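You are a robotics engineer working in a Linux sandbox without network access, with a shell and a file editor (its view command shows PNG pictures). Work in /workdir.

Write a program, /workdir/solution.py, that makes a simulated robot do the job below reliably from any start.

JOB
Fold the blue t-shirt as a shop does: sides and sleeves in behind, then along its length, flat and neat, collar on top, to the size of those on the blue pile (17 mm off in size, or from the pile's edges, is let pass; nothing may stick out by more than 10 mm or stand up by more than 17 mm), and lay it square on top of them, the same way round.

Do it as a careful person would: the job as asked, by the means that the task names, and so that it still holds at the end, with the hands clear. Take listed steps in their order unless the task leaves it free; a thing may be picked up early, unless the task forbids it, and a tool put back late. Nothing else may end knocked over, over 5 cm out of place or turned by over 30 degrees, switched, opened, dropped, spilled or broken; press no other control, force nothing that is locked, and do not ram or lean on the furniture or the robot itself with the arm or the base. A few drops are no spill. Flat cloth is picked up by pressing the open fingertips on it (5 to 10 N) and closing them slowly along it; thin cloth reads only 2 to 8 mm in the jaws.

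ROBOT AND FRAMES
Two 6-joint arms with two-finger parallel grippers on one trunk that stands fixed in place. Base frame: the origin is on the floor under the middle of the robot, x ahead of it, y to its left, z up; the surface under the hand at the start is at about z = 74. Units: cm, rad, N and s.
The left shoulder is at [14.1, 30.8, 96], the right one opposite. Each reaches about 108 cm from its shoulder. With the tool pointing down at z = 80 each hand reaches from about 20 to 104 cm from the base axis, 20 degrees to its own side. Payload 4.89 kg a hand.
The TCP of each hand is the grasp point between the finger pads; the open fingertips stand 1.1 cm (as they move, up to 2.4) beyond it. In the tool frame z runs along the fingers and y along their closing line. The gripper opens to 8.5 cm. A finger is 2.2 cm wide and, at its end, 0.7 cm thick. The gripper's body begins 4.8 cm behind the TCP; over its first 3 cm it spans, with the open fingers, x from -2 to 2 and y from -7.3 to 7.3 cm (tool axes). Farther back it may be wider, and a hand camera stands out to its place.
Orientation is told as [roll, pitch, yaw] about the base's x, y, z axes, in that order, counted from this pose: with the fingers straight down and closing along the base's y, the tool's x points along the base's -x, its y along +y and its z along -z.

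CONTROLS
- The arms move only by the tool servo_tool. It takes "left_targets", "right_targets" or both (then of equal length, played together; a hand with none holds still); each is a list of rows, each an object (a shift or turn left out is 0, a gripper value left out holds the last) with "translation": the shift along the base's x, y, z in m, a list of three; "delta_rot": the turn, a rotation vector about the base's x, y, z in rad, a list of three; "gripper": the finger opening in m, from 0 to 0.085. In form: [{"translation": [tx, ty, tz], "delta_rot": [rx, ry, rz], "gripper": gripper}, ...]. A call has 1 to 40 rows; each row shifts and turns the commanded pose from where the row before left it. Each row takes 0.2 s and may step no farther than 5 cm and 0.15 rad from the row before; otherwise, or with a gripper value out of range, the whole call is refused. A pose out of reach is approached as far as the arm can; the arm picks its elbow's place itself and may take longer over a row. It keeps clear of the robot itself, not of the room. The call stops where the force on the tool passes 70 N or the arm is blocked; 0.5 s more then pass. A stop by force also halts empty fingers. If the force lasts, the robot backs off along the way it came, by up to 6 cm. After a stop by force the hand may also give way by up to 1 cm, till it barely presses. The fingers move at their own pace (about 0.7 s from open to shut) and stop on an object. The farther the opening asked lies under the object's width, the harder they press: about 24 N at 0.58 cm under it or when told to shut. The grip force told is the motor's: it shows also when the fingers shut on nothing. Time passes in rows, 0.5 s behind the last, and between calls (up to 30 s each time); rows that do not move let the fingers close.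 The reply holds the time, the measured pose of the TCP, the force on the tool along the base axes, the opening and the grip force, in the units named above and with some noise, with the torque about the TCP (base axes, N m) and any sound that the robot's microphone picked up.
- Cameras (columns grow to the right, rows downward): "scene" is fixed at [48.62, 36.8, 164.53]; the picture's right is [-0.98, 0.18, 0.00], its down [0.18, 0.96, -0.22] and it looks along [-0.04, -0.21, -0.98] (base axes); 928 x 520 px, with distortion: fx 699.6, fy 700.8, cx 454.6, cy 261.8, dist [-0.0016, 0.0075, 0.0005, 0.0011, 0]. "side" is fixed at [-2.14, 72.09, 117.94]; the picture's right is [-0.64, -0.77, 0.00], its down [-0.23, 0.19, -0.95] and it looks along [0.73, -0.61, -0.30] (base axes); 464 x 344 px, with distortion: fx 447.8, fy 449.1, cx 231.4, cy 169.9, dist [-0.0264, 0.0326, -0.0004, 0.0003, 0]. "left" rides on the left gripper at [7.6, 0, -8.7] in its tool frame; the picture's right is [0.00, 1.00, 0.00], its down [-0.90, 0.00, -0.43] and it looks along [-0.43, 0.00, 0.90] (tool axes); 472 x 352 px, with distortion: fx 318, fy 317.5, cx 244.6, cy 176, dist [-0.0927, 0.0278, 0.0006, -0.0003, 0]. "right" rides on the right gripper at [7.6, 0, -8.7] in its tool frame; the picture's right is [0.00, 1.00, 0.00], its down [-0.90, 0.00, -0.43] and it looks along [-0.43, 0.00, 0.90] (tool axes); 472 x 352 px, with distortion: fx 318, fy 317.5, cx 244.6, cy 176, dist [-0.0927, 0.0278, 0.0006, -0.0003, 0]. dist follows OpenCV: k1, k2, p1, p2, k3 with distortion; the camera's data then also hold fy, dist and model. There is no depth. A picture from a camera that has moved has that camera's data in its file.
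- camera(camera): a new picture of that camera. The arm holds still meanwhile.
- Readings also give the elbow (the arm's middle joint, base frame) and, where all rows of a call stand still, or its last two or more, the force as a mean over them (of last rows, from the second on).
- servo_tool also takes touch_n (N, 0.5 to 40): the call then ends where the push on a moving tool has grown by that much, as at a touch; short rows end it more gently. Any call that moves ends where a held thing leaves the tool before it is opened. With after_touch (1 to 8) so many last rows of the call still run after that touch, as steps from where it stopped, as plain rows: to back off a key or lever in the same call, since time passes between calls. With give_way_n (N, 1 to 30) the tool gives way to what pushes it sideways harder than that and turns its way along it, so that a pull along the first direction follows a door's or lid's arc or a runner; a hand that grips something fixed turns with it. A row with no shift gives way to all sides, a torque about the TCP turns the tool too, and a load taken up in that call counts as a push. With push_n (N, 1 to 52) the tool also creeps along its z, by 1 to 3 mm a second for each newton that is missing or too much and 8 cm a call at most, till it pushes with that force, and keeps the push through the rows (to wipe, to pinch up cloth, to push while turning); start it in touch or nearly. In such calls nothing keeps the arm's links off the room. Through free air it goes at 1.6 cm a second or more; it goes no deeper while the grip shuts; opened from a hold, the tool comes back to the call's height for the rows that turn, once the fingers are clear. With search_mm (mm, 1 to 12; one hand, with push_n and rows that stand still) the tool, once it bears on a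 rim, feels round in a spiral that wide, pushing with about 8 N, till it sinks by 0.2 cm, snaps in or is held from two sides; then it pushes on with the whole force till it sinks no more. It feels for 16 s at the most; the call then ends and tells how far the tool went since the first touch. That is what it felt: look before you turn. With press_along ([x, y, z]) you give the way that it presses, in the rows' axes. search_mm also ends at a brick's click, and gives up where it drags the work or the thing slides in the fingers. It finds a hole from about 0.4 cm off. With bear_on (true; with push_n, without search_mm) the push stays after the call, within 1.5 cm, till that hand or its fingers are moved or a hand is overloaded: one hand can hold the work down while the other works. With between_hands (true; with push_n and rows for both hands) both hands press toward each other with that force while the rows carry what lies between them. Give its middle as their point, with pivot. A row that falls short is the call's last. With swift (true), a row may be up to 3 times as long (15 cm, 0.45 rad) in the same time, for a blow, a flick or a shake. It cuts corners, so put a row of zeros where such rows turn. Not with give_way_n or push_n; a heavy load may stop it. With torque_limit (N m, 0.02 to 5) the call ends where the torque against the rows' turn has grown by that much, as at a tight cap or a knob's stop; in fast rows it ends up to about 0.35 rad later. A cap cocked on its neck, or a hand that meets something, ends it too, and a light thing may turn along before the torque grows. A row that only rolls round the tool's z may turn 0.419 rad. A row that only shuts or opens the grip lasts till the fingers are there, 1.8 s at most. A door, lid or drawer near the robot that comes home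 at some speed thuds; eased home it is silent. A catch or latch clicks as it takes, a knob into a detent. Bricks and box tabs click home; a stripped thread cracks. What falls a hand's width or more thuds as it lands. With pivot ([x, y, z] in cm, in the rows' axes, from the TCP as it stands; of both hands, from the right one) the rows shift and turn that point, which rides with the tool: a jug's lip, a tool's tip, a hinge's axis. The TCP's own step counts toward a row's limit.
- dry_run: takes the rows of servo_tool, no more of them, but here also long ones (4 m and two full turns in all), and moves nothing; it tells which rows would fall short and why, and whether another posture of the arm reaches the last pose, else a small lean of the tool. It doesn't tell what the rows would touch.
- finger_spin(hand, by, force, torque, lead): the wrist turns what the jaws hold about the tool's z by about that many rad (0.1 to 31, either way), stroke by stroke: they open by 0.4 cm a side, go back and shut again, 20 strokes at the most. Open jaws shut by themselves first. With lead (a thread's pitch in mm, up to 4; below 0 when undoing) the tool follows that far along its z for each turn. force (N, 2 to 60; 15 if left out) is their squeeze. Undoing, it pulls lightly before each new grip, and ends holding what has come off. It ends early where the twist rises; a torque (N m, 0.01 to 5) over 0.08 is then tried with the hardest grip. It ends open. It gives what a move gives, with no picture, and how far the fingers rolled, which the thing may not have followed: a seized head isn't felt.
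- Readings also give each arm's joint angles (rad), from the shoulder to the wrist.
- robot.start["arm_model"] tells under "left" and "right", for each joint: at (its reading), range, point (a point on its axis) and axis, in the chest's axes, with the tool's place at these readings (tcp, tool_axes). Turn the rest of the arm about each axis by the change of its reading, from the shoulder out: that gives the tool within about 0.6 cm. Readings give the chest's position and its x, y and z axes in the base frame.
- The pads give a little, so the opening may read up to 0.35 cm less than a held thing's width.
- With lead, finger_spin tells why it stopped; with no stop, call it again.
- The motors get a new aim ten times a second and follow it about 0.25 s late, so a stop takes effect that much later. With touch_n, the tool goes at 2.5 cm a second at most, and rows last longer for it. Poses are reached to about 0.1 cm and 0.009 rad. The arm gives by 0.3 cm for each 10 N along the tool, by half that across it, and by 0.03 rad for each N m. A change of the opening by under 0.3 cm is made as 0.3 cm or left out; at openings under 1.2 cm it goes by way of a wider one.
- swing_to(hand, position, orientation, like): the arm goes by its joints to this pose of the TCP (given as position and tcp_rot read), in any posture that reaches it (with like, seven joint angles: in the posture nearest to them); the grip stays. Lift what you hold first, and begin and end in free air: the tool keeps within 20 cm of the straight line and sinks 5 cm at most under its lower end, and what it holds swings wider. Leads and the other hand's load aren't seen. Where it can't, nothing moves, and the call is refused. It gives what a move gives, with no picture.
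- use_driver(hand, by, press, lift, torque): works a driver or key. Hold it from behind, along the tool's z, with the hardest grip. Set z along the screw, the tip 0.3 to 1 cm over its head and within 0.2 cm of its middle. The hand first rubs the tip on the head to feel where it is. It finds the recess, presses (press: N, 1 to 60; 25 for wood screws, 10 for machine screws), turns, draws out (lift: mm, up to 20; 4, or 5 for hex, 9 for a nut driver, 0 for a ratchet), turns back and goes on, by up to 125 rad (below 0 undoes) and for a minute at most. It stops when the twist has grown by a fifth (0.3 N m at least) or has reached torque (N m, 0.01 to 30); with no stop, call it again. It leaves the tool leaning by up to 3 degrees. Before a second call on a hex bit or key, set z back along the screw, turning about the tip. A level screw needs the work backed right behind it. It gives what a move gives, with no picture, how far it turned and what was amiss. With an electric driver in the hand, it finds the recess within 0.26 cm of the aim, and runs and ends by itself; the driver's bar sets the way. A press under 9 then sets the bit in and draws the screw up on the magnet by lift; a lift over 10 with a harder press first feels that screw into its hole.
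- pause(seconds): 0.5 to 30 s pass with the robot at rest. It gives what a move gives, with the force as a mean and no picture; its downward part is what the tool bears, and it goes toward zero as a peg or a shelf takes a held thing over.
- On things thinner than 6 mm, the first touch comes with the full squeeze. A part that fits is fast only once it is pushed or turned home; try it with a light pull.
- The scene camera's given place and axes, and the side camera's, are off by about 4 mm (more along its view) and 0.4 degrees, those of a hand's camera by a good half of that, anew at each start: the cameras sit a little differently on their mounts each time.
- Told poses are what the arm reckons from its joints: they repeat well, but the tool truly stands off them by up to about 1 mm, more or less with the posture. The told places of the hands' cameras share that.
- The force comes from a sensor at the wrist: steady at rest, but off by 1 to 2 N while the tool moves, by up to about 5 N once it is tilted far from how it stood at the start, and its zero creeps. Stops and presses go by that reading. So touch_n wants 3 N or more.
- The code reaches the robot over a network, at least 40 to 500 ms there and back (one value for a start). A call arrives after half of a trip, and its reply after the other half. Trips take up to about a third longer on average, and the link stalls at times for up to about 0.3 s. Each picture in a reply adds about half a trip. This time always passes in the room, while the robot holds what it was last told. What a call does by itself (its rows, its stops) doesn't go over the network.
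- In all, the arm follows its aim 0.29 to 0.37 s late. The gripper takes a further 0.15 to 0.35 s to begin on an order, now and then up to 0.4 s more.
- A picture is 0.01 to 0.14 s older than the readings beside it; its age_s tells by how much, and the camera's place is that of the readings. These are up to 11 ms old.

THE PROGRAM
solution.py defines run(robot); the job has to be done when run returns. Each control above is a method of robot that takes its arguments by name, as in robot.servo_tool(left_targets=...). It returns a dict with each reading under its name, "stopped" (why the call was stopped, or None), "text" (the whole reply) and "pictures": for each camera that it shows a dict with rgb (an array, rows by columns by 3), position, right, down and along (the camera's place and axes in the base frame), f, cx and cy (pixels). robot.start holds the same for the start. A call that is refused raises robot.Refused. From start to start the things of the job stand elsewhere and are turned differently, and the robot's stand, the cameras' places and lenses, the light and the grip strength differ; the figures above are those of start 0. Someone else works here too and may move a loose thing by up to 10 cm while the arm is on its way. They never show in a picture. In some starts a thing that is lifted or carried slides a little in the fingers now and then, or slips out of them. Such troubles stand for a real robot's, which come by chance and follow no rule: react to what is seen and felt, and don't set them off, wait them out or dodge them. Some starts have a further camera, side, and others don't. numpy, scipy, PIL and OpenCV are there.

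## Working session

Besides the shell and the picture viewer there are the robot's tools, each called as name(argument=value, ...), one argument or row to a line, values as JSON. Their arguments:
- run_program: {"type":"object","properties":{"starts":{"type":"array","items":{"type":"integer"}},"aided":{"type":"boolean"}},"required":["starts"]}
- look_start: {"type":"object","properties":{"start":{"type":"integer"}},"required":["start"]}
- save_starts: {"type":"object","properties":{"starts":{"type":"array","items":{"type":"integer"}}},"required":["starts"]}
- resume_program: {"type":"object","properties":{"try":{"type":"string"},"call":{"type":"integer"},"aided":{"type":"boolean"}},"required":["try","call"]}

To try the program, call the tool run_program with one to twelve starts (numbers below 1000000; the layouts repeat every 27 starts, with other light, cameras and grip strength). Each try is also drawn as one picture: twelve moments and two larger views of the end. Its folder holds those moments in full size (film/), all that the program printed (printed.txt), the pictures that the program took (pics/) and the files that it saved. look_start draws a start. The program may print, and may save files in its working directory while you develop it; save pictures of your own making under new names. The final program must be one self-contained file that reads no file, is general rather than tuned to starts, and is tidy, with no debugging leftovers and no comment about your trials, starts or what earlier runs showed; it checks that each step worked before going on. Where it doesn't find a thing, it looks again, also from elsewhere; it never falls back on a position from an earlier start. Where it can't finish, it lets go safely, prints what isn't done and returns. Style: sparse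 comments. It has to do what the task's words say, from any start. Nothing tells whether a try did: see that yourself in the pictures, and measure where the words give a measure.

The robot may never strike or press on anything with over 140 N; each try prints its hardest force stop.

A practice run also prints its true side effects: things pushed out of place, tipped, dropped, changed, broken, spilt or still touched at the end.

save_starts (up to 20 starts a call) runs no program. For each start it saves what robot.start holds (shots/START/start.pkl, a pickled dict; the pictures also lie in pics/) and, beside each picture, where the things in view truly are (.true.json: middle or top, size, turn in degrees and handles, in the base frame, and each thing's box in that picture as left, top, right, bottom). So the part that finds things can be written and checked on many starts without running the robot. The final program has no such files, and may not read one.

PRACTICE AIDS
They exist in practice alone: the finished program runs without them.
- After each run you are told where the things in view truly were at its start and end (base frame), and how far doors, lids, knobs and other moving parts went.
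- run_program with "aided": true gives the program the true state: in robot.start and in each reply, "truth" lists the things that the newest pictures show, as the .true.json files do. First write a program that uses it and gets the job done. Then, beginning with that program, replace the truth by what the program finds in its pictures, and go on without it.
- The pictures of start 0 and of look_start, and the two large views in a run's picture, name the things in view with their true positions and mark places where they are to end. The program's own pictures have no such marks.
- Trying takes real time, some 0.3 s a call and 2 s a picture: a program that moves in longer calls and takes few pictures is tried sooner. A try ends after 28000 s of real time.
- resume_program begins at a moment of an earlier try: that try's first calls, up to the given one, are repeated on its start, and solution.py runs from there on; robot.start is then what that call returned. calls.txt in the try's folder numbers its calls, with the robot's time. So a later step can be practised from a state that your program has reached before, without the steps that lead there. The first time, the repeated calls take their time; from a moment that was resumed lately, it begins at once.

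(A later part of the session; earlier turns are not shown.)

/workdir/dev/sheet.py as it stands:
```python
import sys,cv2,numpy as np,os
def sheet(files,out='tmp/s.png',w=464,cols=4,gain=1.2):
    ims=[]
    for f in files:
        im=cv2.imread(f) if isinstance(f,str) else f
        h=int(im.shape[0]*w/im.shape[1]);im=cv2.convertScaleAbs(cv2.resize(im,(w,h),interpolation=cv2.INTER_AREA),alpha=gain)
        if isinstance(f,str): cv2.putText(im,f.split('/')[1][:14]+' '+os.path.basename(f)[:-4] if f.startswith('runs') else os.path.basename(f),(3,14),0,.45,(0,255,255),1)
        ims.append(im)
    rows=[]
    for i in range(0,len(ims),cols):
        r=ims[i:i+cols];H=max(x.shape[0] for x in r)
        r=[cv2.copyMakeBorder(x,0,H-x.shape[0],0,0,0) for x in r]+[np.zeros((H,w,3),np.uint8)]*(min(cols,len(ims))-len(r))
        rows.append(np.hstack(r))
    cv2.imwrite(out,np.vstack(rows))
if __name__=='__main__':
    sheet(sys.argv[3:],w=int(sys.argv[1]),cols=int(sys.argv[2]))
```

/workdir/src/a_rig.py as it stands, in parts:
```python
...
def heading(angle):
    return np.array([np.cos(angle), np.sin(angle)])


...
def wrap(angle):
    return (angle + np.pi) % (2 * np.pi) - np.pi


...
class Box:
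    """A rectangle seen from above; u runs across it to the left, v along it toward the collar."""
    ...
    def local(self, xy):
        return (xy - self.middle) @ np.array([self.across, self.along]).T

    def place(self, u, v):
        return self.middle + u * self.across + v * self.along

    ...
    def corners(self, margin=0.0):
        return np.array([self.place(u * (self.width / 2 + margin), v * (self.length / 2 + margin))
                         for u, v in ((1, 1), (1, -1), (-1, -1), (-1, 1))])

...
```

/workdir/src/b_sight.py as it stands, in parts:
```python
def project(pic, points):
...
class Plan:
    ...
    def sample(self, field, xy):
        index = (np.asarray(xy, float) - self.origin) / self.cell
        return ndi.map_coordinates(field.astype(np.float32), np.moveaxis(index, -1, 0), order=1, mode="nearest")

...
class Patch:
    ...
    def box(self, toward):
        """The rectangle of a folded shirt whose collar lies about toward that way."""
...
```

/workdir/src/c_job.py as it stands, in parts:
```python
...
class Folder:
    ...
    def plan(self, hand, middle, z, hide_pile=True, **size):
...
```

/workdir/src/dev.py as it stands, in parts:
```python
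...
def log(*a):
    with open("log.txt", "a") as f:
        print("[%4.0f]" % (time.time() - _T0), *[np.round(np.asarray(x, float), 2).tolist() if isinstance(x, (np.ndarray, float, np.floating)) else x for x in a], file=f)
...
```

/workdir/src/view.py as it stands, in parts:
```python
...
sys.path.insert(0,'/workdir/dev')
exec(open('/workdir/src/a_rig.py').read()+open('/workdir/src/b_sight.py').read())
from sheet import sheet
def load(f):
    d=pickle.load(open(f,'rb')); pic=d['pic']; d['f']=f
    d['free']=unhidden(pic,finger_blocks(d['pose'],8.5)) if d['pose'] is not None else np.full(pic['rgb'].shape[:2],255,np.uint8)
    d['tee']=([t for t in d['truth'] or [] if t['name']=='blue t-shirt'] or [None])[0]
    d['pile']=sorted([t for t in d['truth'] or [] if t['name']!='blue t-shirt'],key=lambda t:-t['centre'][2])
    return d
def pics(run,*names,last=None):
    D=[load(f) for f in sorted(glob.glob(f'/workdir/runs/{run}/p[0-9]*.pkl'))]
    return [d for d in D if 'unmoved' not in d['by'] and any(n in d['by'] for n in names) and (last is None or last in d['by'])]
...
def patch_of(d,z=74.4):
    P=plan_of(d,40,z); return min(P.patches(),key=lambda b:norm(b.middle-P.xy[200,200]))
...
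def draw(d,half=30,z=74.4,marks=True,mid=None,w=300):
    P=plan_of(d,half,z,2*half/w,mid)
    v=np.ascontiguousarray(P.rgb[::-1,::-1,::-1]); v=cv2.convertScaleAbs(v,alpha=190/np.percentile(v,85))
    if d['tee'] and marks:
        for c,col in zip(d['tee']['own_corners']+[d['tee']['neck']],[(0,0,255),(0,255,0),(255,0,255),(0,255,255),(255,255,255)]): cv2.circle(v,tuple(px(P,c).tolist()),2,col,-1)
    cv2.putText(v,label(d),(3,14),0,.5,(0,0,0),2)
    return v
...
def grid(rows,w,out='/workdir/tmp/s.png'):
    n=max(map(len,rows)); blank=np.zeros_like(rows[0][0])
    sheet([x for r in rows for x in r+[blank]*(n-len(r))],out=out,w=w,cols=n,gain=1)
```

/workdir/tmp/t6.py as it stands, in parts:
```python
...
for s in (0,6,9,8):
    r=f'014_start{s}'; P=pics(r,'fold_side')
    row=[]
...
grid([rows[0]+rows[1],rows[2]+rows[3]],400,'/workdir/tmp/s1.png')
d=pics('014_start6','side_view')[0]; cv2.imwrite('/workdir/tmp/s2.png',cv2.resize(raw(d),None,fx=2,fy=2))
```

View /workdir/tmp/s1.png

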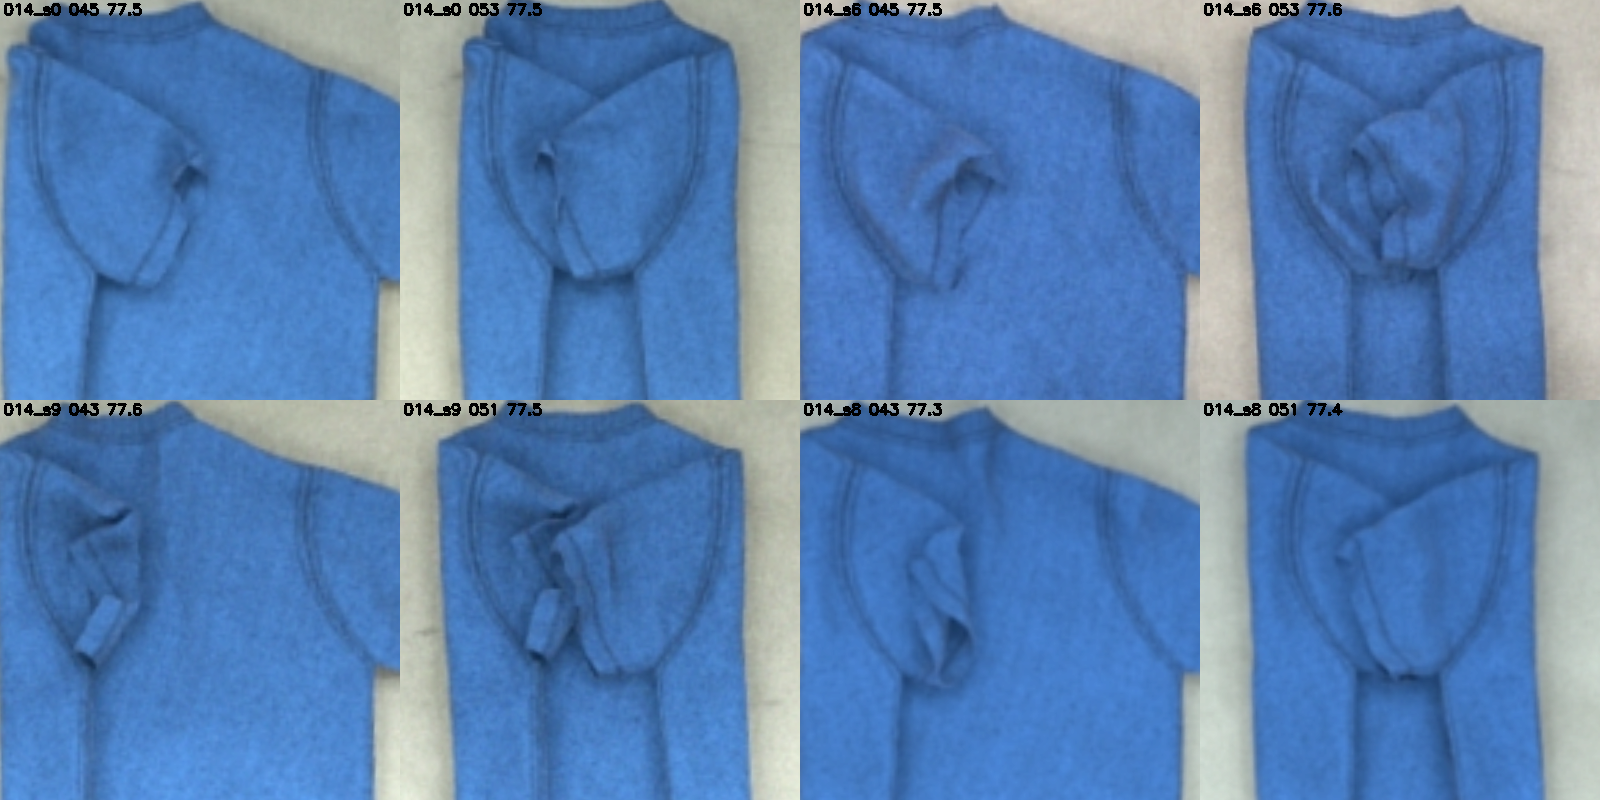

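View /workdir/tmp/s2.png

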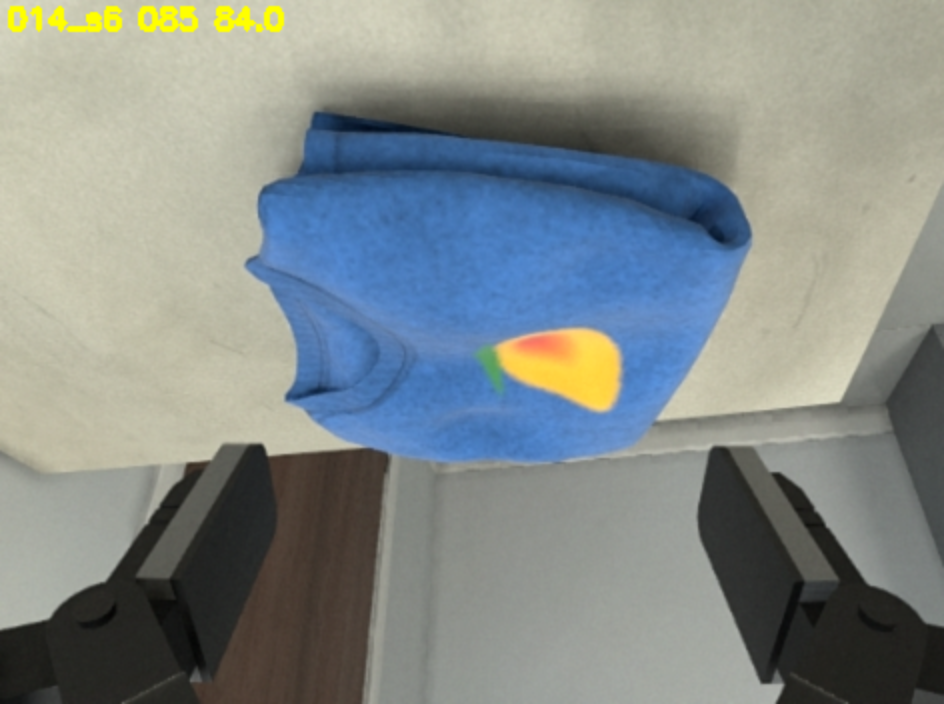

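```bash
cd /workdir; cat > src/stereo.py <<'E'
def relief(views, box, levels, margin=2.5, cell=0.15, window=0.55):
    """Height map over box from several (picture, free) views: (u, v, z, score)."""
    u, v = np.meshgrid(np.arange(box.width / 2 + margin, -box.width / 2 - margin, -cell), np.arange(box.length / 2 + margin, -box.length / 2 - margin, -cell))
    xy = box.place(u[..., None], v[..., None])
    grains = []
    for pic, free in views:
        g = np.log(pic["rgb"].astype(np.float32).sum(2) + 10)
        g = cv2.GaussianBlur(g, (0, 0), 0.8) - cv2.GaussianBlur(g, (0, 0), 3.5)
        g /= np.sqrt(cv2.GaussianBlur(g * g, (0, 0), 2.5) + 1e-5)
        grains.append(g * (free > 0))
    score = []
    for z in levels:
        W = []
        for (pic, _), g in zip(views, grains):
            a, b = project(pic, np.dstack([xy, np.full(u.shape, z)])).astype(np.float32).transpose(2, 0, 1)
            W.append(cv2.remap(g, a, b, cv2.INTER_LINEAR))
        W = np.array(W)
        s, q = W.sum(0) ** 2, (W * W).sum(0)
        blur = lambda x: cv2.GaussianBlur(x, (0, 0), window / cell)
        score.append(blur(s - q) / (blur(q) * (len(W) - 1) + 1e-3))
    score = np.array(score)
    total = np.zeros_like(score)
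    dz = abs(np.subtract.outer(levels, levels))
    for axis in (1, 2):
        for flip in (1, -1):
            S = np.moveaxis(score, axis, 0)[::flip]; T = np.moveaxis(total, axis, 0)[::flip]
            run = np.zeros_like(S[0])
            for i in range(len(S)):
                m = run.max(0)
                near = run.copy(); near[1:] = np.maximum(near[1:], run[:-1] - 0.15); near[:-1] = np.maximum(near[:-1], run[1:] - 0.15)
                run = S[i] + np.maximum(near, m - 2.5) - m
                T[i] += run
    k = total.argmax(0)
    return u, v, levels[k], np.take_along_axis(score, k[None], 0)[0]
E
cat >> src/view.py <<'E'
exec(open('/workdir/src/stereo.py').read())
def heat(z,score,base,txt='',lo=0,hi=4.5,w=240,mask=None):
    v=cv2.applyColorMap(np.uint8(np.clip((z-base-lo)/(hi-lo),0,1)*255),cv2.COLORMAP_TURBO); v[score<0.12]//=3
    if mask is not None: v[~mask]//=3
    v=cv2.resize(v,(w,w),interpolation=cv2.INTER_NEAREST); cv2.putText(v,txt,(3,14),0,.45,(255,255,255),1); return v
E
cat > tmp/t7.py <<'E'
import sys,time; sys.path.insert(0,'/workdir/src')
from view import *
rows=[]
for s in (0,3,6,9,13,1,8,22):
    r=f'014_start{s}'; D=pics(r,'check')+pics(r,'side_view')
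    p=patch_of(D[0],81.4); b=p.box(p.middle-p.motif); b.width=b.length=24
    t=time.time(); u,v,z,sc=relief([(d['pic'],d['free']) for d in D],b,np.arange(78,87,.1)); 
    m=p.plan.sample(ndi.binary_erosion(p.mask,iterations=5),b.place(u[...,None],v[...,None]))>.5
    print(s,len(D),time.time()-t,np.percentile(z[m],[5,50,95,99]).round(1),D[0]['tee']['top_z'],np.median(sc[m]))
    rows.append([draw(D[0],14.5,81.4,w=240,marks=False),heat(z,sc,80.2,'')])
grid([sum(rows[:4],[]),sum(rows[4:],[])],240,'/workdir/tmp/s1.png')
E
python3 tmp/t7.py; grep " pic " runs/014_start6/log.txt
```

```text
0 2 0.8407337665557861 [78.1 82.4 85.9 86.4] 84.4 0.44709638
3 2 0.8716132640838623 [78.5 82.6 84.4 85.8] 86.0 0.43799907
6 2 0.8010127544403076 [78.9 82.1 85.8 86.6] 84.0 0.39401728
9 2 0.8695318698883057 [79.7 82.4 85.2 86.4] 84.0 0.3827541
13 2 0.7979259490966797 [78.9 83.  84.1 86.1] 84.9 0.49881992
1 2 0.8643064498901367 [80.2 82.7 84.5 85.9] 84.3 0.45654917
8 2 0.7541341781616211 [78.4 83.  84.4 85.8] 84.3 0.52996045
22 2 0.7473547458648682 [78.3 82.4 86.  86.3] 84.4 0.39901078
[   6] #2 pic left ([62.9, -6.8, 76.6], 81.3)
[   8] #3 pic left ([62.9, -6.8, 76.6], 81.3)
[  11] #4 pic right ([62.9, -6.8, 76.6], 81.3)
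[  13] #5 pic right ([62.9, -6.8, 76.6], 81.3)
[  21] #7 pic left ([62.9, -6.8, 76.6], 81.3)
[  25] #9 pic left ([62.9, -6.8, 76.6], 81.3)
[  28] #11 pic left ([62.9, -6.8, 76.6], 81.3)
[  33] #13 pic right ([62.9, -6.8, 76.6], 81.3)
[  38] #15 pic right ([62.9, -6.8, 76.6], 81.3)
[ 304] #24 pic right ([66.0, -4.9, 74.7], 77.4)
[ 309] #26 pic left ([66.0, -4.9, 74.7], 77.4)
[ 547] #35 pic right ([62.4, -6.7, 74.4], 75.8)
[ 553] #37 pic left ([62.4, -6.7, 74.4], 75.8)
[ 644] #43 pic right ([62.4, -9.5, 74.6], 77.5)
[ 647] #45 pic right ([62.4, -9.5, 74.6], 77.5)
[ 653] #47 pic left ([62.4, -9.5, 74.6], 77.5)
[ 756] #53 pic right ([62.2, -6.6, 74.8], 77.6)
[ 763] #55 pic left ([62.2, -6.6, 74.8], 77.6)
[ 904] #61 pic left ([49.0, -7.2, 75.4], 78.0)
[1081] #67 pic left ([50.8, 8.4, 75.3], 78.1)
[1086] #69 pic left ([50.8, 8.4, 75.3], 78.1)
[1161] #75 pic left ([50.6, 9.9, 75.3], 78.2)
[1166] #77 pic left ([50.6, 9.9, 75.3], 78.2)
[1357] #83 pic left ([58.3, 33.5, 81.2], 84.0)
[1363] #85 pic left ([58.3, 33.5, 81.2], 84.0)
```

View /workdir/tmp/s1.png

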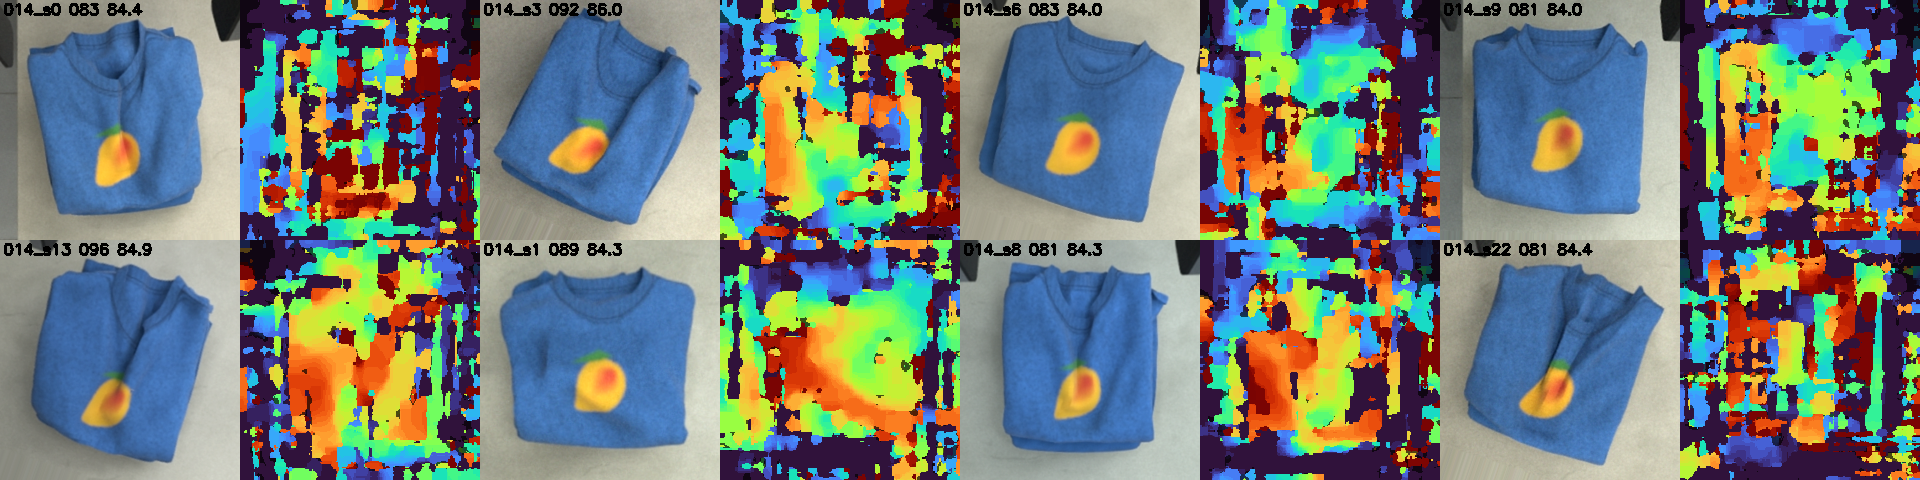

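```bash
cd /workdir; cat > tmp/t8.py <<'E'
import sys; sys.path.insert(0,'/workdir/src')
from view import *
rows=[]
for s in (0,1,2,3,4,6,8,9,13,15,22,23):
    r=f'014_start{s}'; P=pics(r,'spread')
    if s==1: P=P[1:]
    rows.append([draw(d,28,w=240) for d in P[:3]])
grid([rows[i]+rows[i+1]+rows[i+2] for i in range(0,12,3)],220,'/workdir/tmp/s1.png')
import json
edges={0:29,1:39,2:54,3:24,4:39,5:34,6:34,7:29,8:29,9:19,10:29,11:34,12:24,13:49,14:19,15:24,16:19,17:34,18:39,19:34,20:34,21:34,22:29,23:39,24:34,25:24,26:44}
for s in range(27):
    T={}
    for f in glob.glob(f'/workdir/shots/{s}/**/*.true.json',recursive=True):
        j=json.load(open(f)); j=j if isinstance(j,list) else j.get('things',j)
        for t in j: T[t['name']]=t
    if s==0: print(T)
    tee=T.get('blue t-shirt'); P=sorted([t for n,t in T.items() if n!='blue t-shirt'],key=lambda t:-t['centre'][2])
    print(s,edges[s],tee and (tee['centre'],tee.get('turn_deg')),[(t['centre'],t.get('turn_deg',t.get('turn'))) for t in P[:1]])
E
python3 tmp/t8.py
```

```text
{'blue t-shirt': {'name': 'blue t-shirt', 'centre': [62.8, 36.5, 76.6], 'corners': [[51.1, 36.4, 74.5], [59.2, 27.1, 77.1], [75.1, 30.8, 74.8], [62.6, 48.0, 74.8]], 'top_z': 81.3, 'own_corners': [[64.7, 36.4, 74.1], [59.7, 40.8, 74.1], [56.5, 43.6, 74.5], [71.4, 31.5, 74.1]], 'lies_open': 0.24, 'neck': [59.2, 47.4, 74.1], 'box': [53, 167, 219, 314]}, 'folded blue t-shirt': {'name': 'folded blue t-shirt', 'centre': [52.7, 78.1, 75.0], 'size': [18.9, 22.9, 2.1], 'yaw': -86.0, 'tilt': 0, 'foot_top_z': [73.8, 76.2], 'box': [371, 86, 447, 218]}}
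0 29 ([62.8, 36.5, 76.6], None) [([52.7, 78.1, 75.0], None)]
1 39 ([69.2, 39.2, 76.6], None) [([73.9, 68.0, 75.0], None)]
2 54 ([81.1, -6.3, 76.6], None) [([92.0, 40.3, 75.0], None)]
3 24 ([54.9, 31.4, 76.6], None) [([57.7, 65.9, 75.0], None)]
4 39 ([63.6, 10.2, 76.6], None) [([69.1, 47.2, 75.0], None)]
5 34 ([62.6, 40.3, 76.6], None) []
6 34 ([62.9, -6.8, 76.6], None) [([60.2, 34.4, 75.0], None)]
7 29 ([62.0, 38.8, 76.6], None) [([54.6, 84.9, 75.0], None)]
8 29 ([59.6, 47.4, 76.6], None) [([50.3, 78.1, 75.0], None)]
9 19 ([41.5, 42.3, 76.6], None) [([48.8, 83.7, 75.0], None)]
10 29 ([55.8, 33.8, 76.6], None) [([63.9, 74.3, 75.0], None)]
11 34 ([53.5, 35.7, 76.6], None) [([52.9, 72.8, 75.0], None)]
12 24 ([53.9, 32.3, 76.6], None) [([59.2, 65.6, 75.0], None)]
13 49 ([77.5, -1.6, 76.6], None) [([72.3, 32.7, 75.0], None)]
14 19 ([50.1, 33.4, 76.6], None) [([53.1, 75.2, 75.0], None)]
15 24 ([49.5, -19.5, 76.6], None) [([43.0, 21.0, 75.0], None)]
16 19 ([52.4, 33.1, 76.6], None) [([44.9, 67.1, 77.1], None)]
17 34 ([62.7, -6.5, 76.6], None) [([59.2, 36.7, 75.0], None)]
18 39 ([70.9, 36.4, 76.6], None) [([59.4, 72.0, 75.0], None)]
19 34 ([67.2, 25.0, 76.6], None) [([53.7, 60.3, 75.0], None)]
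20 34 ([64.2, 33.9, 76.6], None) [([50.3, 80.4, 75.0], None)]
21 34 ([58.4, -2.3, 76.6], None) [([65.1, 38.1, 75.0], None)]
22 29 ([59.8, 32.3, 76.6], None) [([65.7, 59.6, 75.0], None)]
23 39 ([66.1, 26.0, 76.6], None) [([64.3, 55.5, 75.0], None)]
24 34 ([63.7, 25.6, 76.6], None) [([67.2, 73.6, 75.0], None)]
25 24 ([54.5, 33.0, 76.6], None) [([50.0, 72.4, 75.0], None)]
26 44 ([71.1, 2.8, 76.6], None) [([72.4, 42.1, 75.0], None)]
```

View /workdir/tmp/s1.png

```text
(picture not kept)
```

```bash
cd /workdir; cat > tmp/t9.py <<'E'
import sys; sys.path.insert(0,'/workdir/src')
from view import *
import json
edges={0:29,1:39,2:54,3:24,4:39,5:34,6:34,7:29,8:29,9:19,10:29,11:34,12:24,13:49,14:19,15:24,16:19,17:34,18:39,19:34,20:34,21:34,22:29,23:39,24:34,25:24,26:44}
for s in range(27):
    T=[]
    for f in glob.glob(f'/workdir/shots/{s}/**/*.true.json',recursive=True):
        j=json.load(open(f)); j=j if isinstance(j,list) else j.get('things',j); T+=j
    P=sorted([t for t in T if t['name']!='blue t-shirt'],key=lambda t:-t['centre'][2])
    if not P: print(s,'none'); continue
    t=P[0]; th=np.radians(t['yaw']+90); b=Box(t['centre'][:2],heading(th),18.9,22.9)
    st=Box(b.place(-27,0),b.along,18.9,22.9)
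    print(s,edges[s],t['centre'],round(np.degrees(wrap(th))),'pile clear of edge %.1f'%(b.corners()[:,0].min()-edges[s]),'stage clear %.1f'%(st.corners()[:,0].min()-edges[s]))
E
python3 tmp/t9.py; cat src/mock.py; for s in 6 9 1; do grep -v "^\[....\] #" runs/014_start$s/log.txt | tail -4; sed -n '/t=/p' runs/014_start$s/log.txt | tail -8 | cut -c1-200; done
```

```text
0 29 [51.5, 77.9, 79.2] 5 pile clear of edge 10.3 stage clear 12.6
1 39 [73.0, 68.3, 79.2] -1 pile clear of edge 22.4 stage clear 21.9
2 54 [90.9, 39.9, 79.2] 6 pile clear of edge 24.5 stage clear 27.3
3 24 [57.2, 65.9, 79.2] -26 pile clear of edge 18.8 stage clear 6.9
4 39 [68.2, 47.5, 79.2] -2 pile clear of edge 17.4 stage clear 16.5
5 none
6 34 [59.5, 34.8, 79.2] -18 pile clear of edge 11.7 stage clear 3.3
7 29 [53.6, 84.5, 79.2] 18 pile clear of edge 10.8 stage clear 19.1
8 29 [49.3, 78.3, 79.2] 0 pile clear of edge 8.9 stage clear 8.9
9 19 [48.0, 84.3, 79.2] -4 pile clear of edge 16.9 stage clear 15.0
10 29 [63.0, 74.4, 79.2] 1 pile clear of edge 22.4 stage clear 22.9
11 34 [52.2, 73.4, 79.2] -15 pile clear of edge 4.7 stage clear -2.3
12 24 [58.5, 65.7, 79.2] -22 pile clear of edge 20.3 stage clear 10.2
13 49 [71.7, 32.9, 79.2] -21 pile clear of edge 8.6 stage clear -1.1
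14 19 [52.3, 75.3, 79.2] 26 pile clear of edge 18.9 stage clear 30.7
15 24 [42.2, 21.7, 79.2] -6 pile clear of edge 5.8 stage clear 3.0
16 19 [44.2, 68.0, 79.2] 23 pile clear of edge 11.0 stage clear 21.5
17 34 [58.0, 36.3, 79.2] 6 pile clear of edge 11.6 stage clear 14.4
18 39 [58.6, 72.9, 79.2] -9 pile clear of edge 6.8 stage clear 2.6
19 34 [52.7, 60.4, 79.2] 1 pile clear of edge 7.1 stage clear 7.6
20 34 [49.4, 80.9, 79.2] -4 pile clear of edge 3.3 stage clear 1.4
21 34 [64.2, 38.0, 79.2] 21 pile clear of edge 16.1 stage clear 25.8
22 29 [65.0, 59.9, 79.2] -20 pile clear of edge 22.0 stage clear 12.8
23 39 [63.5, 55.6, 79.2] 29 pile clear of edge 9.9 stage clear 23.0
24 34 [66.3, 74.0, 79.2] -2 pile clear of edge 20.5 stage clear 19.6
25 24 [49.4, 72.5, 79.2] -26 pile clear of edge 11.0 stage clear -0.9
26 44 [71.5, 43.0, 79.2] -7 pile clear of edge 15.0 stage clear 11.7
import pickle,json,glob,sys,os,time,numpy as np,cv2
from scipy.spatial.transform import Rotation as Rot
sys.path.insert(0,'/workdir')
import solution as S
EDGE={0:29,1:39,2:54,3:24,4:39,5:34,6:34,7:29,8:29,9:19,10:29,11:34,12:24,13:49,14:19,15:24,16:19,17:34,18:39,19:34,20:34,21:34,22:29,23:39,24:34,25:24,26:44}
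HALF=[(15.4,0),(16,24.8),(16.5,25.2),(20,24.7),(23.2,33),(15,37.8),(8.3,40),(5.5,41.4),(3.9,42.7),(0,42)]
FLAT=np.array(HALF+[(-u,v) for u,v in HALF[::-1]])
_d=pickle.load(open('/workdir/runs/006_start4/p002.pkl','rb'))
_P=S.Plan(_d['pic'],S.unhidden(_d['pic'],S.finger_blocks(_d['pose'],8.5)),(63.6,10.2),74.8)
HEAP=min(_P.patches(),key=lambda p:S.norm(p.middle-(63.6,10.2))).outline[::4]-(63.6,10.2)
class Mock:
    mock=1
    class Refused(Exception): pass
    def __init__(s,n):
        s.n=n; s.start=pickle.load(open(f'/workdir/shots/{n}/start.pkl','rb'))
        T={}
        for f in glob.glob(f'/workdir/shots/{n}/pics/*.true.json'):
            for t in json.load(open(f))['things']: T[(t['name'],tuple(t['centre']))]=t
        truth=list(T.values()); s.r=dict(s.start); s.rig=S.Rig(s); s.t=0; s.warn=[]
        s.pose={h:s.rig.pose(h) for h in S.HANDS}; s.open={h:8.5 for h in S.HANDS}
        t=[t for t in truth if t['name']=='blue t-shirt'][0]
        s.box=S.Box(t['centre'][:2],(1,0)); s.poly=HEAP[:,::-1]; s.motif=None; s.z=74.8
        pile=[t for t in truth if t['name']!='blue t-shirt'] or [dict(centre=[57,76,79],yaw=-80)]
        t=max(pile,key=lambda t:t['centre'][2]); s.pile=S.Box(t['centre'][:2],S.heading(np.radians(t['yaw']+90)),18.3,22.1,80.2)
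        s.rig.pile=S.Box(s.pile.middle,s.pile.along,18.9,22.9,80.2); s.rig.wall=EDGE[n%27]+70
        s.pics=dict(s.start['pictures']); s.calls=0; s.minclear=99; s.stage=''
    def reply(s):
        r=dict(s.r); r['stopped']=None; r['text']=''; r['time']=s.t; r['pictures']={}
        for h in S.HANDS:
            r[h+'_position']=np.round(s.pose[h][0],2).tolist(); r[h+'_tcp_rot']=Rot.from_matrix(s.pose[h][1]@S.DOWN).as_euler('xyz').tolist(); r[h+'_opening']=max(s.open[h],0.5)
        return r
    def servo_tool(s,left_targets=None,right_targets=None,**o):
        s.calls+=1
        rows={h:t for h,t in zip(S.HANDS,(left_targets,right_targets)) if t}
        n=len(next(iter(rows.values()))); assert 1<=n<=40 and all(len(x)==n for x in rows.values())
        if 'touch_n' in o and len(rows)==2: n=min(n,6)
        bad=False
        for i in range(n):
            for h,t in rows.items():
                d=np.array(t[i].get('translation',[0,0,0]))*100; w=np.array(t[i].get('delta_rot',[0,0,0]),float)
                assert np.linalg.norm(d)<=5 and np.linalg.norm(w)<=.15,(d,w)
                if 'gripper' in t[i]: assert 0<=t[i]['gripper']<=0.085; s.open[h]=t[i]['gripper']*100
                s.pose[h]=(s.pose[h][0]+d,Rot.from_rotvec(w).as_matrix()@s.pose[h][1])
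            B=[s.rig.balls(h,s.pose[h]) for h in S.HANDS]
            c=-100 if any(b is None for b in B) else S.gap(*B)
            if c>-50: s.minclear=min(s.minclear,c)
            if c<0 and not bad:
                bad=True; s.warn.append((s.stage,s.calls,i,round(float(c),1),[(h[0],np.round(s.pose[h][0]).tolist(),np.round(s.pose[h][1][:,2],2).tolist(),'reach' if s.rig.arm[h].balls(*s.pose[h]) is None else '') for h,b in zip(S.HANDS,B) if c>-50 or b is None]))
            s.t+=.2
            if 'touch_n' in o and len(rows)==1 and all(s.pose[h][0][2]-S.tip_length(s.open[h])<75 for h in rows): 
                r=s.reply(); r['stopped']='touch'; return r
        s.t+=.8
        return s.reply()
    def camera(s,camera):
        s.calls+=1; s.t+=.4
        pic=dict(s.pics[camera])
        p,R=s.pose[camera]; A=R@S.CAMERA_AXES; pic.update(position=p+R@S.CAMERA_AT,right=A[:,0],down=A[:,1],along=A[:,2])
        im=np.full(pic['rgb'].shape,60,np.uint8)
        def fill(P,z,col):
            P=np.vstack([np.linspace(a,b,12 if len(P)<30 else 2) for a,b in zip(P,np.roll(P,-1,0))]); uv=S.project(pic,np.c_[P,np.full(len(P),z)])
            uv=uv[uv[:,0]>-9000]
            if len(uv): cv2.fillPoly(im,[(uv*16).astype(np.int32)],col,cv2.LINE_AA,4)
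        e=EDGE[s.n%27]
        for y in range(-150,130,20):
            for x in range(0,80,20): fill(np.array([[e+x,y],[e+x+20.3,y],[e+x+20.3,y+20.3],[e+x,y+20.3]],float),74,(150,148,135))
        disc=lambda c: np.array([c+3.2*S.heading(a) for a in np.arange(0,6.28,.5)])
        for z in (74.5,76.5,79.2): fill(s.pile.corners(-.2*(z<79)),z,(45,85,150))
        fill(disc(s.pile.place(0,-3.2)),80.2,(230,170,40))
        fill(s.box.place(s.poly[:,:1],s.poly[:,1:]),s.z,(45,85,150))
        if s.motif is not None: fill(disc(s.box.place(*s.motif)),s.z+1,(230,170,40))
        pic['rgb']=im; r=s.reply(); r['pictures']={camera:pic}; return r
def after(name,fn):
    old=getattr(S.Folder,name)
    def new(f,*a,**k):
        m=f.rig.robot; prev=m.stage; m.stage=name; r=old(f,*a,**k); m.stage=prev
        if fn: fn(f,m,*a,**k)
        return r
    setattr(S.Folder,name,new)
def lay(f,m,way,*a,**k):
    m.z=74.4
    if way>0: m.box=S.Box(f.spot+[7,-6],S.heading(.45)); m.poly=FLAT*[.92,1]
    else: m.box=S.Box(f.spot,(1,0.01)); m.poly=FLAT.copy()
    m.folds=0
def stroke(f,m,*a,**k):
    m.folds+=1
    if m.folds<3:
        m.poly=np.vstack([np.linspace(a,b,6) for a,b in zip(m.poly,np.roll(m.poly,-1,0))]); s=3-2*m.folds; m.poly[:,0]=s*np.minimum(s*m.poly[:,0],9.1)
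    else:
        m.box=S.Box(m.box.place(0,8.5),-m.box.along); m.poly=S.Box((0,0),(1,0),18.5,22.6).corners()[:,::-1]; m.motif=(0,-3); m.z=75.4
def slide(f,m,box,path,turn=0,**k):
    m.box=S.Box(m.box.middle+path[-1]-box.middle,S.heading(S.bearing(m.box.along)+turn)); m.slides=getattr(m,'slides',0)+1
def release(f,m,ways,*a,**k):
    if next(iter(ways.values()))[-2][0][2]>82 and len(ways)==1: m.box=m.pile; m.z=81.6
after('hang_and_lay',lay); after('stroke',stroke); after('slide',slide); after('release',release)
for n in ('grasp','look'): after(n,None)
if __name__=='__main__':
    for n in map(int,sys.argv[1:]):
        os.makedirs(f'/workdir/tmp/mock/{n}',exist_ok=True); os.chdir(f'/workdir/tmp/mock/{n}'); open('log.txt','w')
        m=Mock(n); t0=time.time()
        try: S.run(m)
        except Exception as e:
            import traceback; traceback.print_exc(limit=-3)
        print(n,'t=%.0f'%m.t,'calls',m.calls,'cpu %.0f'%(time.time()-t0),'clear %.1f'%m.minclear,'slides',getattr(m,'slides',0),*m.warn,flush=True)
[1161] off stage 1 -0.07 0.15 0.02
[1166] changed 0.04 2191
[1357] package [59.73, 34.11] -14.6 21.23 22.45 [-0.45, -4.23] 0.9
[1357] on pile [-0.52, 0.45] 2.55 [-1.37, 0.25]
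[1164] #76 t=168.3 n=6  ('l', [54.44, 17.76, 83.01], 4.99, [-1.6, 0.1, 1.1]) ('r', [41.92, -42.04, 112.03], 4.99, [-0.2, -0.3, -0.3])
[1173] #78 t=169.9 n=3  ('l', [54.31, 17.77, 77.36], 4.99, [-1.3, 0.3, 0.4])
[1208] #79 t=172.0 n=7  ('l', [53.95, 16.52, 77.06], 0.89, [-0.3, 2.6, 11.7])
[1293] #80 t=176.6 n=19  ('l', [61.72, 42.14, 83.19], 0.96, [-3.3, -5.6, 17.8])
[1352] #81 t=180.4 n=8  ('l', [62.12, 43.8, 88.44], 4.56, [-0.6, -0.1, 0.3])
[1356] #82 t=182.2 n=5  ('l', [63.75, 33.48, 104.54], 8.52, [0.5, 0.2, 0.6]) ('r', [41.97, -42.03, 111.95], 8.52, [-0.3, -0.1, 0.0])
[1361] #84 t=186.0 n=13  ('l', [55.75, 18.35, 96.19], 8.52, [1.4, -1.2, 0.2]) ('r', [41.97, -41.98, 111.95], 8.52, [0.1, -0.6, 0.2])
[1367] #86 t=189.2 n=11  ('l', [42.05, 48.05, 112.02], 8.52, [-0.4, -0.7, -0.1]) ('r', [41.94, -48.05, 112.02], 8.52, [0.0, 0.5, 0.1])
[1277] off stage 1 -0.03 0.28 -0.01
[1281] changed 0.03 2194
[1445] package [47.57, 83.75] -1.92 20.62 22.96 [-0.06, -3.44] 0.91
[1445] on pile [-0.47, -0.15] 0.89 [-0.47, 0.0]
[1280] #74 t=177.8 n=7  ('l', [46.71, 66.46, 83.05], 5.0, [-0.8, -1.4, 0.1]) ('r', [41.96, -42.02, 111.99], 5.03, [0.2, 0.3, 1.0])
[1288] #76 t=179.5 n=3  ('l', [46.69, 66.43, 77.33], 5.0, [-0.7, -2.0, 0.3])
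[1320] #77 t=181.7 n=7  ('l', [46.69, 65.09, 77.03], 0.75, [-0.4, 0.9, 9.9])
[1390] #78 t=186.2 n=18  ('l', [48.12, 92.44, 83.27], 0.82, [-0.5, -7.3, 10.4])
[1440] #79 t=189.9 n=8  ('l', [48.19, 94.15, 88.88], 4.56, [-0.7, -1.4, -0.2])
[1443] #80 t=192.7 n=5  ('l', [52.15, 84.02, 104.75], 8.53, [0.3, 0.0, -0.7]) ('r', [42.11, -41.99, 111.9], 8.53, [-0.4, 0.0, 0.1])
[1450] #82 t=196.3 n=12  ('l', [44.08, 67.89, 96.25], 8.53, [0.6, 1.0, 1.7]) ('r', [41.96, -41.98, 112.02], 8.53, [-0.5, 0.3, -0.3])
[1455] #84 t=199.6 n=11  ('l', [42.05, 48.01, 111.92], 8.53, [-0.5, -0.1, -0.2]) ('r', [41.98, -48.05, 112.06], 8.53, [0.2, 0.7, 0.2])
[1395] off stage 1 -0.09 0.13 -0.02
[1400] changed 0.04 2205
[1554] package [72.57, 66.74] 1.24 20.91 21.24 [-0.17, -3.36] 0.87
[1554] on pile [-1.44, -0.26] 0.26 [-1.29, 0.47]
[1409] #82 t=199.4 n=4  ('l', [72.93, 50.1, 77.25], 5.05, [-0.7, 0.2, -1.4])
[1444] #83 t=201.6 n=7  ('l', [72.97, 48.85, 77.03], 0.65, [-0.9, 3.2, 7.8])
[1516] #84 t=206.2 n=19  ('l', [72.68, 76.37, 83.5], 0.53, [-0.4, -0.8, 0.2])
[1546] #85 t=209.2 n=8  ('l', [72.59, 78.06, 89.78], 4.53, [-0.5, 0.1, -2.6])
[1548] #86 t=211.2 n=5  ('l', [75.86, 67.62, 105.71], 8.53, [-0.1, 0.7, -0.8]) ('r', [41.95, -42.03, 111.99], 8.53, [0.5, -0.1, 0.7])
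[1552] #88 t=212.8 n=2  ('l', [73.88, 65.6, 109.76], 8.53, [-0.6, 0.4, -1.5]) ('r', [42.02, -41.95, 111.99], 8.53, [0.4, -0.1, 1.2])
[1558] #90 t=216.2 n=11  ('l', [69.16, 51.9, 96.3], 8.53, [-0.1, -0.4, -0.3]) ('r', [42.04, -41.98, 112.0], 8.53, [0.2, -0.4, 0.6])
[1564] #92 t=219.4 n=11  ('l', [42.04, 47.99, 111.97], 8.53, [0.4, 0.4, -1.5]) ('r', [42.09, -47.99, 112.06], 8.53, [0.2, -0.1, 0.0])
```

```bash
cd /workdir; cat > tmp/t10.py <<'E'
import sys; sys.path.insert(0,'/workdir/src')
from view import *
for s in (0,6,9,1,8):
    r=f'014_start{s}'
    for d in pics(r,'package')[:1]+pics(r,'check')[:1]:
        on='check' in d['by']
        p=patch_of(d,81.4 if on else 75.4); b=p.box(p.middle-p.motif); t=d['tee']
        print(s,on,'W,L %.1f %.1f'%(b.width,b.length),'corners',np.round(np.c_[b.local(np.array(t['corners'])[:,:2]),np.array(t['corners'])[:,2]],1).tolist(),'own',np.round(np.c_[b.local(np.array(t['own_corners'])[:,:2]),np.array(t['own_corners'])[:,2]],1).tolist(),'c',b.local(np.array(t['centre'][:2])).round(1),'neck',b.local(np.array(t['neck'][:2])).round(1),t['neck'][2],t['lies_open'],[k for k in t if k not in('name','centre','corners','own_corners','neck','lies_open','box','top_z')])
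    print('   pile',[(q['centre'],q['yaw'],q['size']) for q in d['pile']])
E
python3 tmp/t10.py
```

```text
Traceback (most recent call last):
  File "/workdir/tmp/t10.py", line 8, in <module>
    print(s,on,'W,L %.1f %.1f'%(b.width,b.length),'corners',np.round(np.c_[b.local(np.array(t['corners'])[:,:2]),np.array(t['corners'])[:,2]],1).tolist(),'own',np.round(np.c_[b.local(np.array(t['own_corners'])[:,:2]),np.array(t['own_corners'])[:,2]],1).tolist(),'c',b.local(np.array(t['centre'][:2])).round(1),'neck',b.local(np.array(t['neck'][:2])).round(1),t['neck'][2],t['lies_open'],[k for k in t if k not in('name','centre','corners','own_corners','neck','lies_open','box','top_z')])
                                                                                            ~^^^^^^^^^^^
KeyError: 'corners'
```

```bash
cd /workdir; cat > tmp/t10.py <<'E'
import sys; sys.path.insert(0,'/workdir/src')
from view import *
for s in (0,6,9):
    r=f'014_start{s}'
    for d in pics(r,'spread')[-1:]+pics(r,'package')[:1]+pics(r,'check')[:1]:
        print(s,d['tee'])
    print('   pile',[(q['centre'],q['yaw'],q['size']) for q in d['pile']])
E
python3 tmp/t10.py; cat tmp/rebuild.py; tail -c 1500 runs/014_start9/printed.txt; ls runs/014_start9/pics | head -8
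```

```text
0 {'name': 'blue t-shirt', 'centre': [57.5, -2.0, 74.4], 'top_z': 76.9, 'own_corners': [], 'neck': [57.5, -2.0, 74.4]}
0 {'name': 'blue t-shirt', 'centre': [44.2, -1.1, 75.5], 'top_z': 78.8, 'own_corners': [], 'neck': [44.2, -1.1, 75.5]}
0 {'name': 'blue t-shirt', 'centre': [51.9, 77.9, 81.6], 'top_z': 84.4, 'own_corners': [], 'neck': [51.9, 77.9, 81.6]}
   pile []
6 {'name': 'blue t-shirt', 'centre': [62.4, -6.7, 74.4], 'top_z': 75.8, 'own_corners': [], 'neck': [62.4, -6.7, 74.4]}
6 {'name': 'blue t-shirt', 'centre': [49.0, -7.2, 75.4], 'top_z': 78.0, 'own_corners': [], 'neck': [49.0, -7.2, 75.4]}
6 {'name': 'blue t-shirt', 'centre': [58.3, 33.5, 81.2], 'top_z': 84.0, 'own_corners': [], 'neck': [58.3, 33.5, 81.2]}
   pile []
9 {'name': 'blue t-shirt', 'centre': [57.7, 1.2, 74.4], 'top_z': 76.3, 'own_corners': [], 'neck': [57.7, 1.2, 74.4]}
9 {'name': 'blue t-shirt', 'centre': [43.6, 0.9, 75.3], 'top_z': 77.5, 'own_corners': [], 'neck': [43.6, 0.9, 75.3]}
9 {'name': 'blue t-shirt', 'centre': [46.7, 83.2, 81.2], 'top_z': 84.0, 'own_corners': [], 'neck': [46.7, 83.2, 81.2]}
   pile []
import sys,glob,json,pickle,re,ast
exec(open('/workdir/src/a_rig.py').read())
for run in sorted(glob.glob('/workdir/runs/014_*')):
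    L=open(run+'/log.txt').read().split('\n'); idx=[i for i,l in enumerate(L) if re.search(r'#\d+ pic',l)]
    F=[f for f in sorted(glob.glob(run+'/pics/*.json')) if '/000_' not in f and 'true' not in f]
    assert len(F)==len(idx),(run,len(F),len(idx))
    for i,f in zip(idx,F):
        pic={k:np.array(v) if isinstance(v,list) else v for k,v in json.load(open(f)).items()}; pic['rgb']=cv2.imread(f[:-4]+'png')[...,::-1].copy()
        R=np.column_stack([pic['right'],pic['down'],pic['along']])@CAMERA_AXES.T
        m=re.search(r'#(\d+) pic (\w+) ?(.*)',L[i]); truth=[]
        if m[3]: c,z=ast.literal_eval(m[3]); truth=[dict(name='blue t-shirt',centre=c,top_z=z,own_corners=[],neck=c)]
        nxt=L[i+1][7:].split(' ')[0]
        by={'spread':['spread'],'changed':['unmoved'],'beyond':['fold_side'],'strip':['fold_side'],'package':['package'],'pile':['measure_pile']}.get(nxt,['other'])
        if nxt=='package' and 'on pile' in L[i+2]: by=['check']
        if any('on pile' in l for l in L[:i]): by=['side_view']
        pickle.dump(dict(pic=pic,pose=(pic['position']-R@CAMERA_AT,R),truth=truth,by=by),open(run+'/p%03d.pkl'%int(m[1]),'wb'))
9 (1, 0.5, 6, 1) 1455
000_left.json
000_left.png
000_right.json
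000_right.png
000_scene.json
000_scene.png
000_side.json
000_side.png
```

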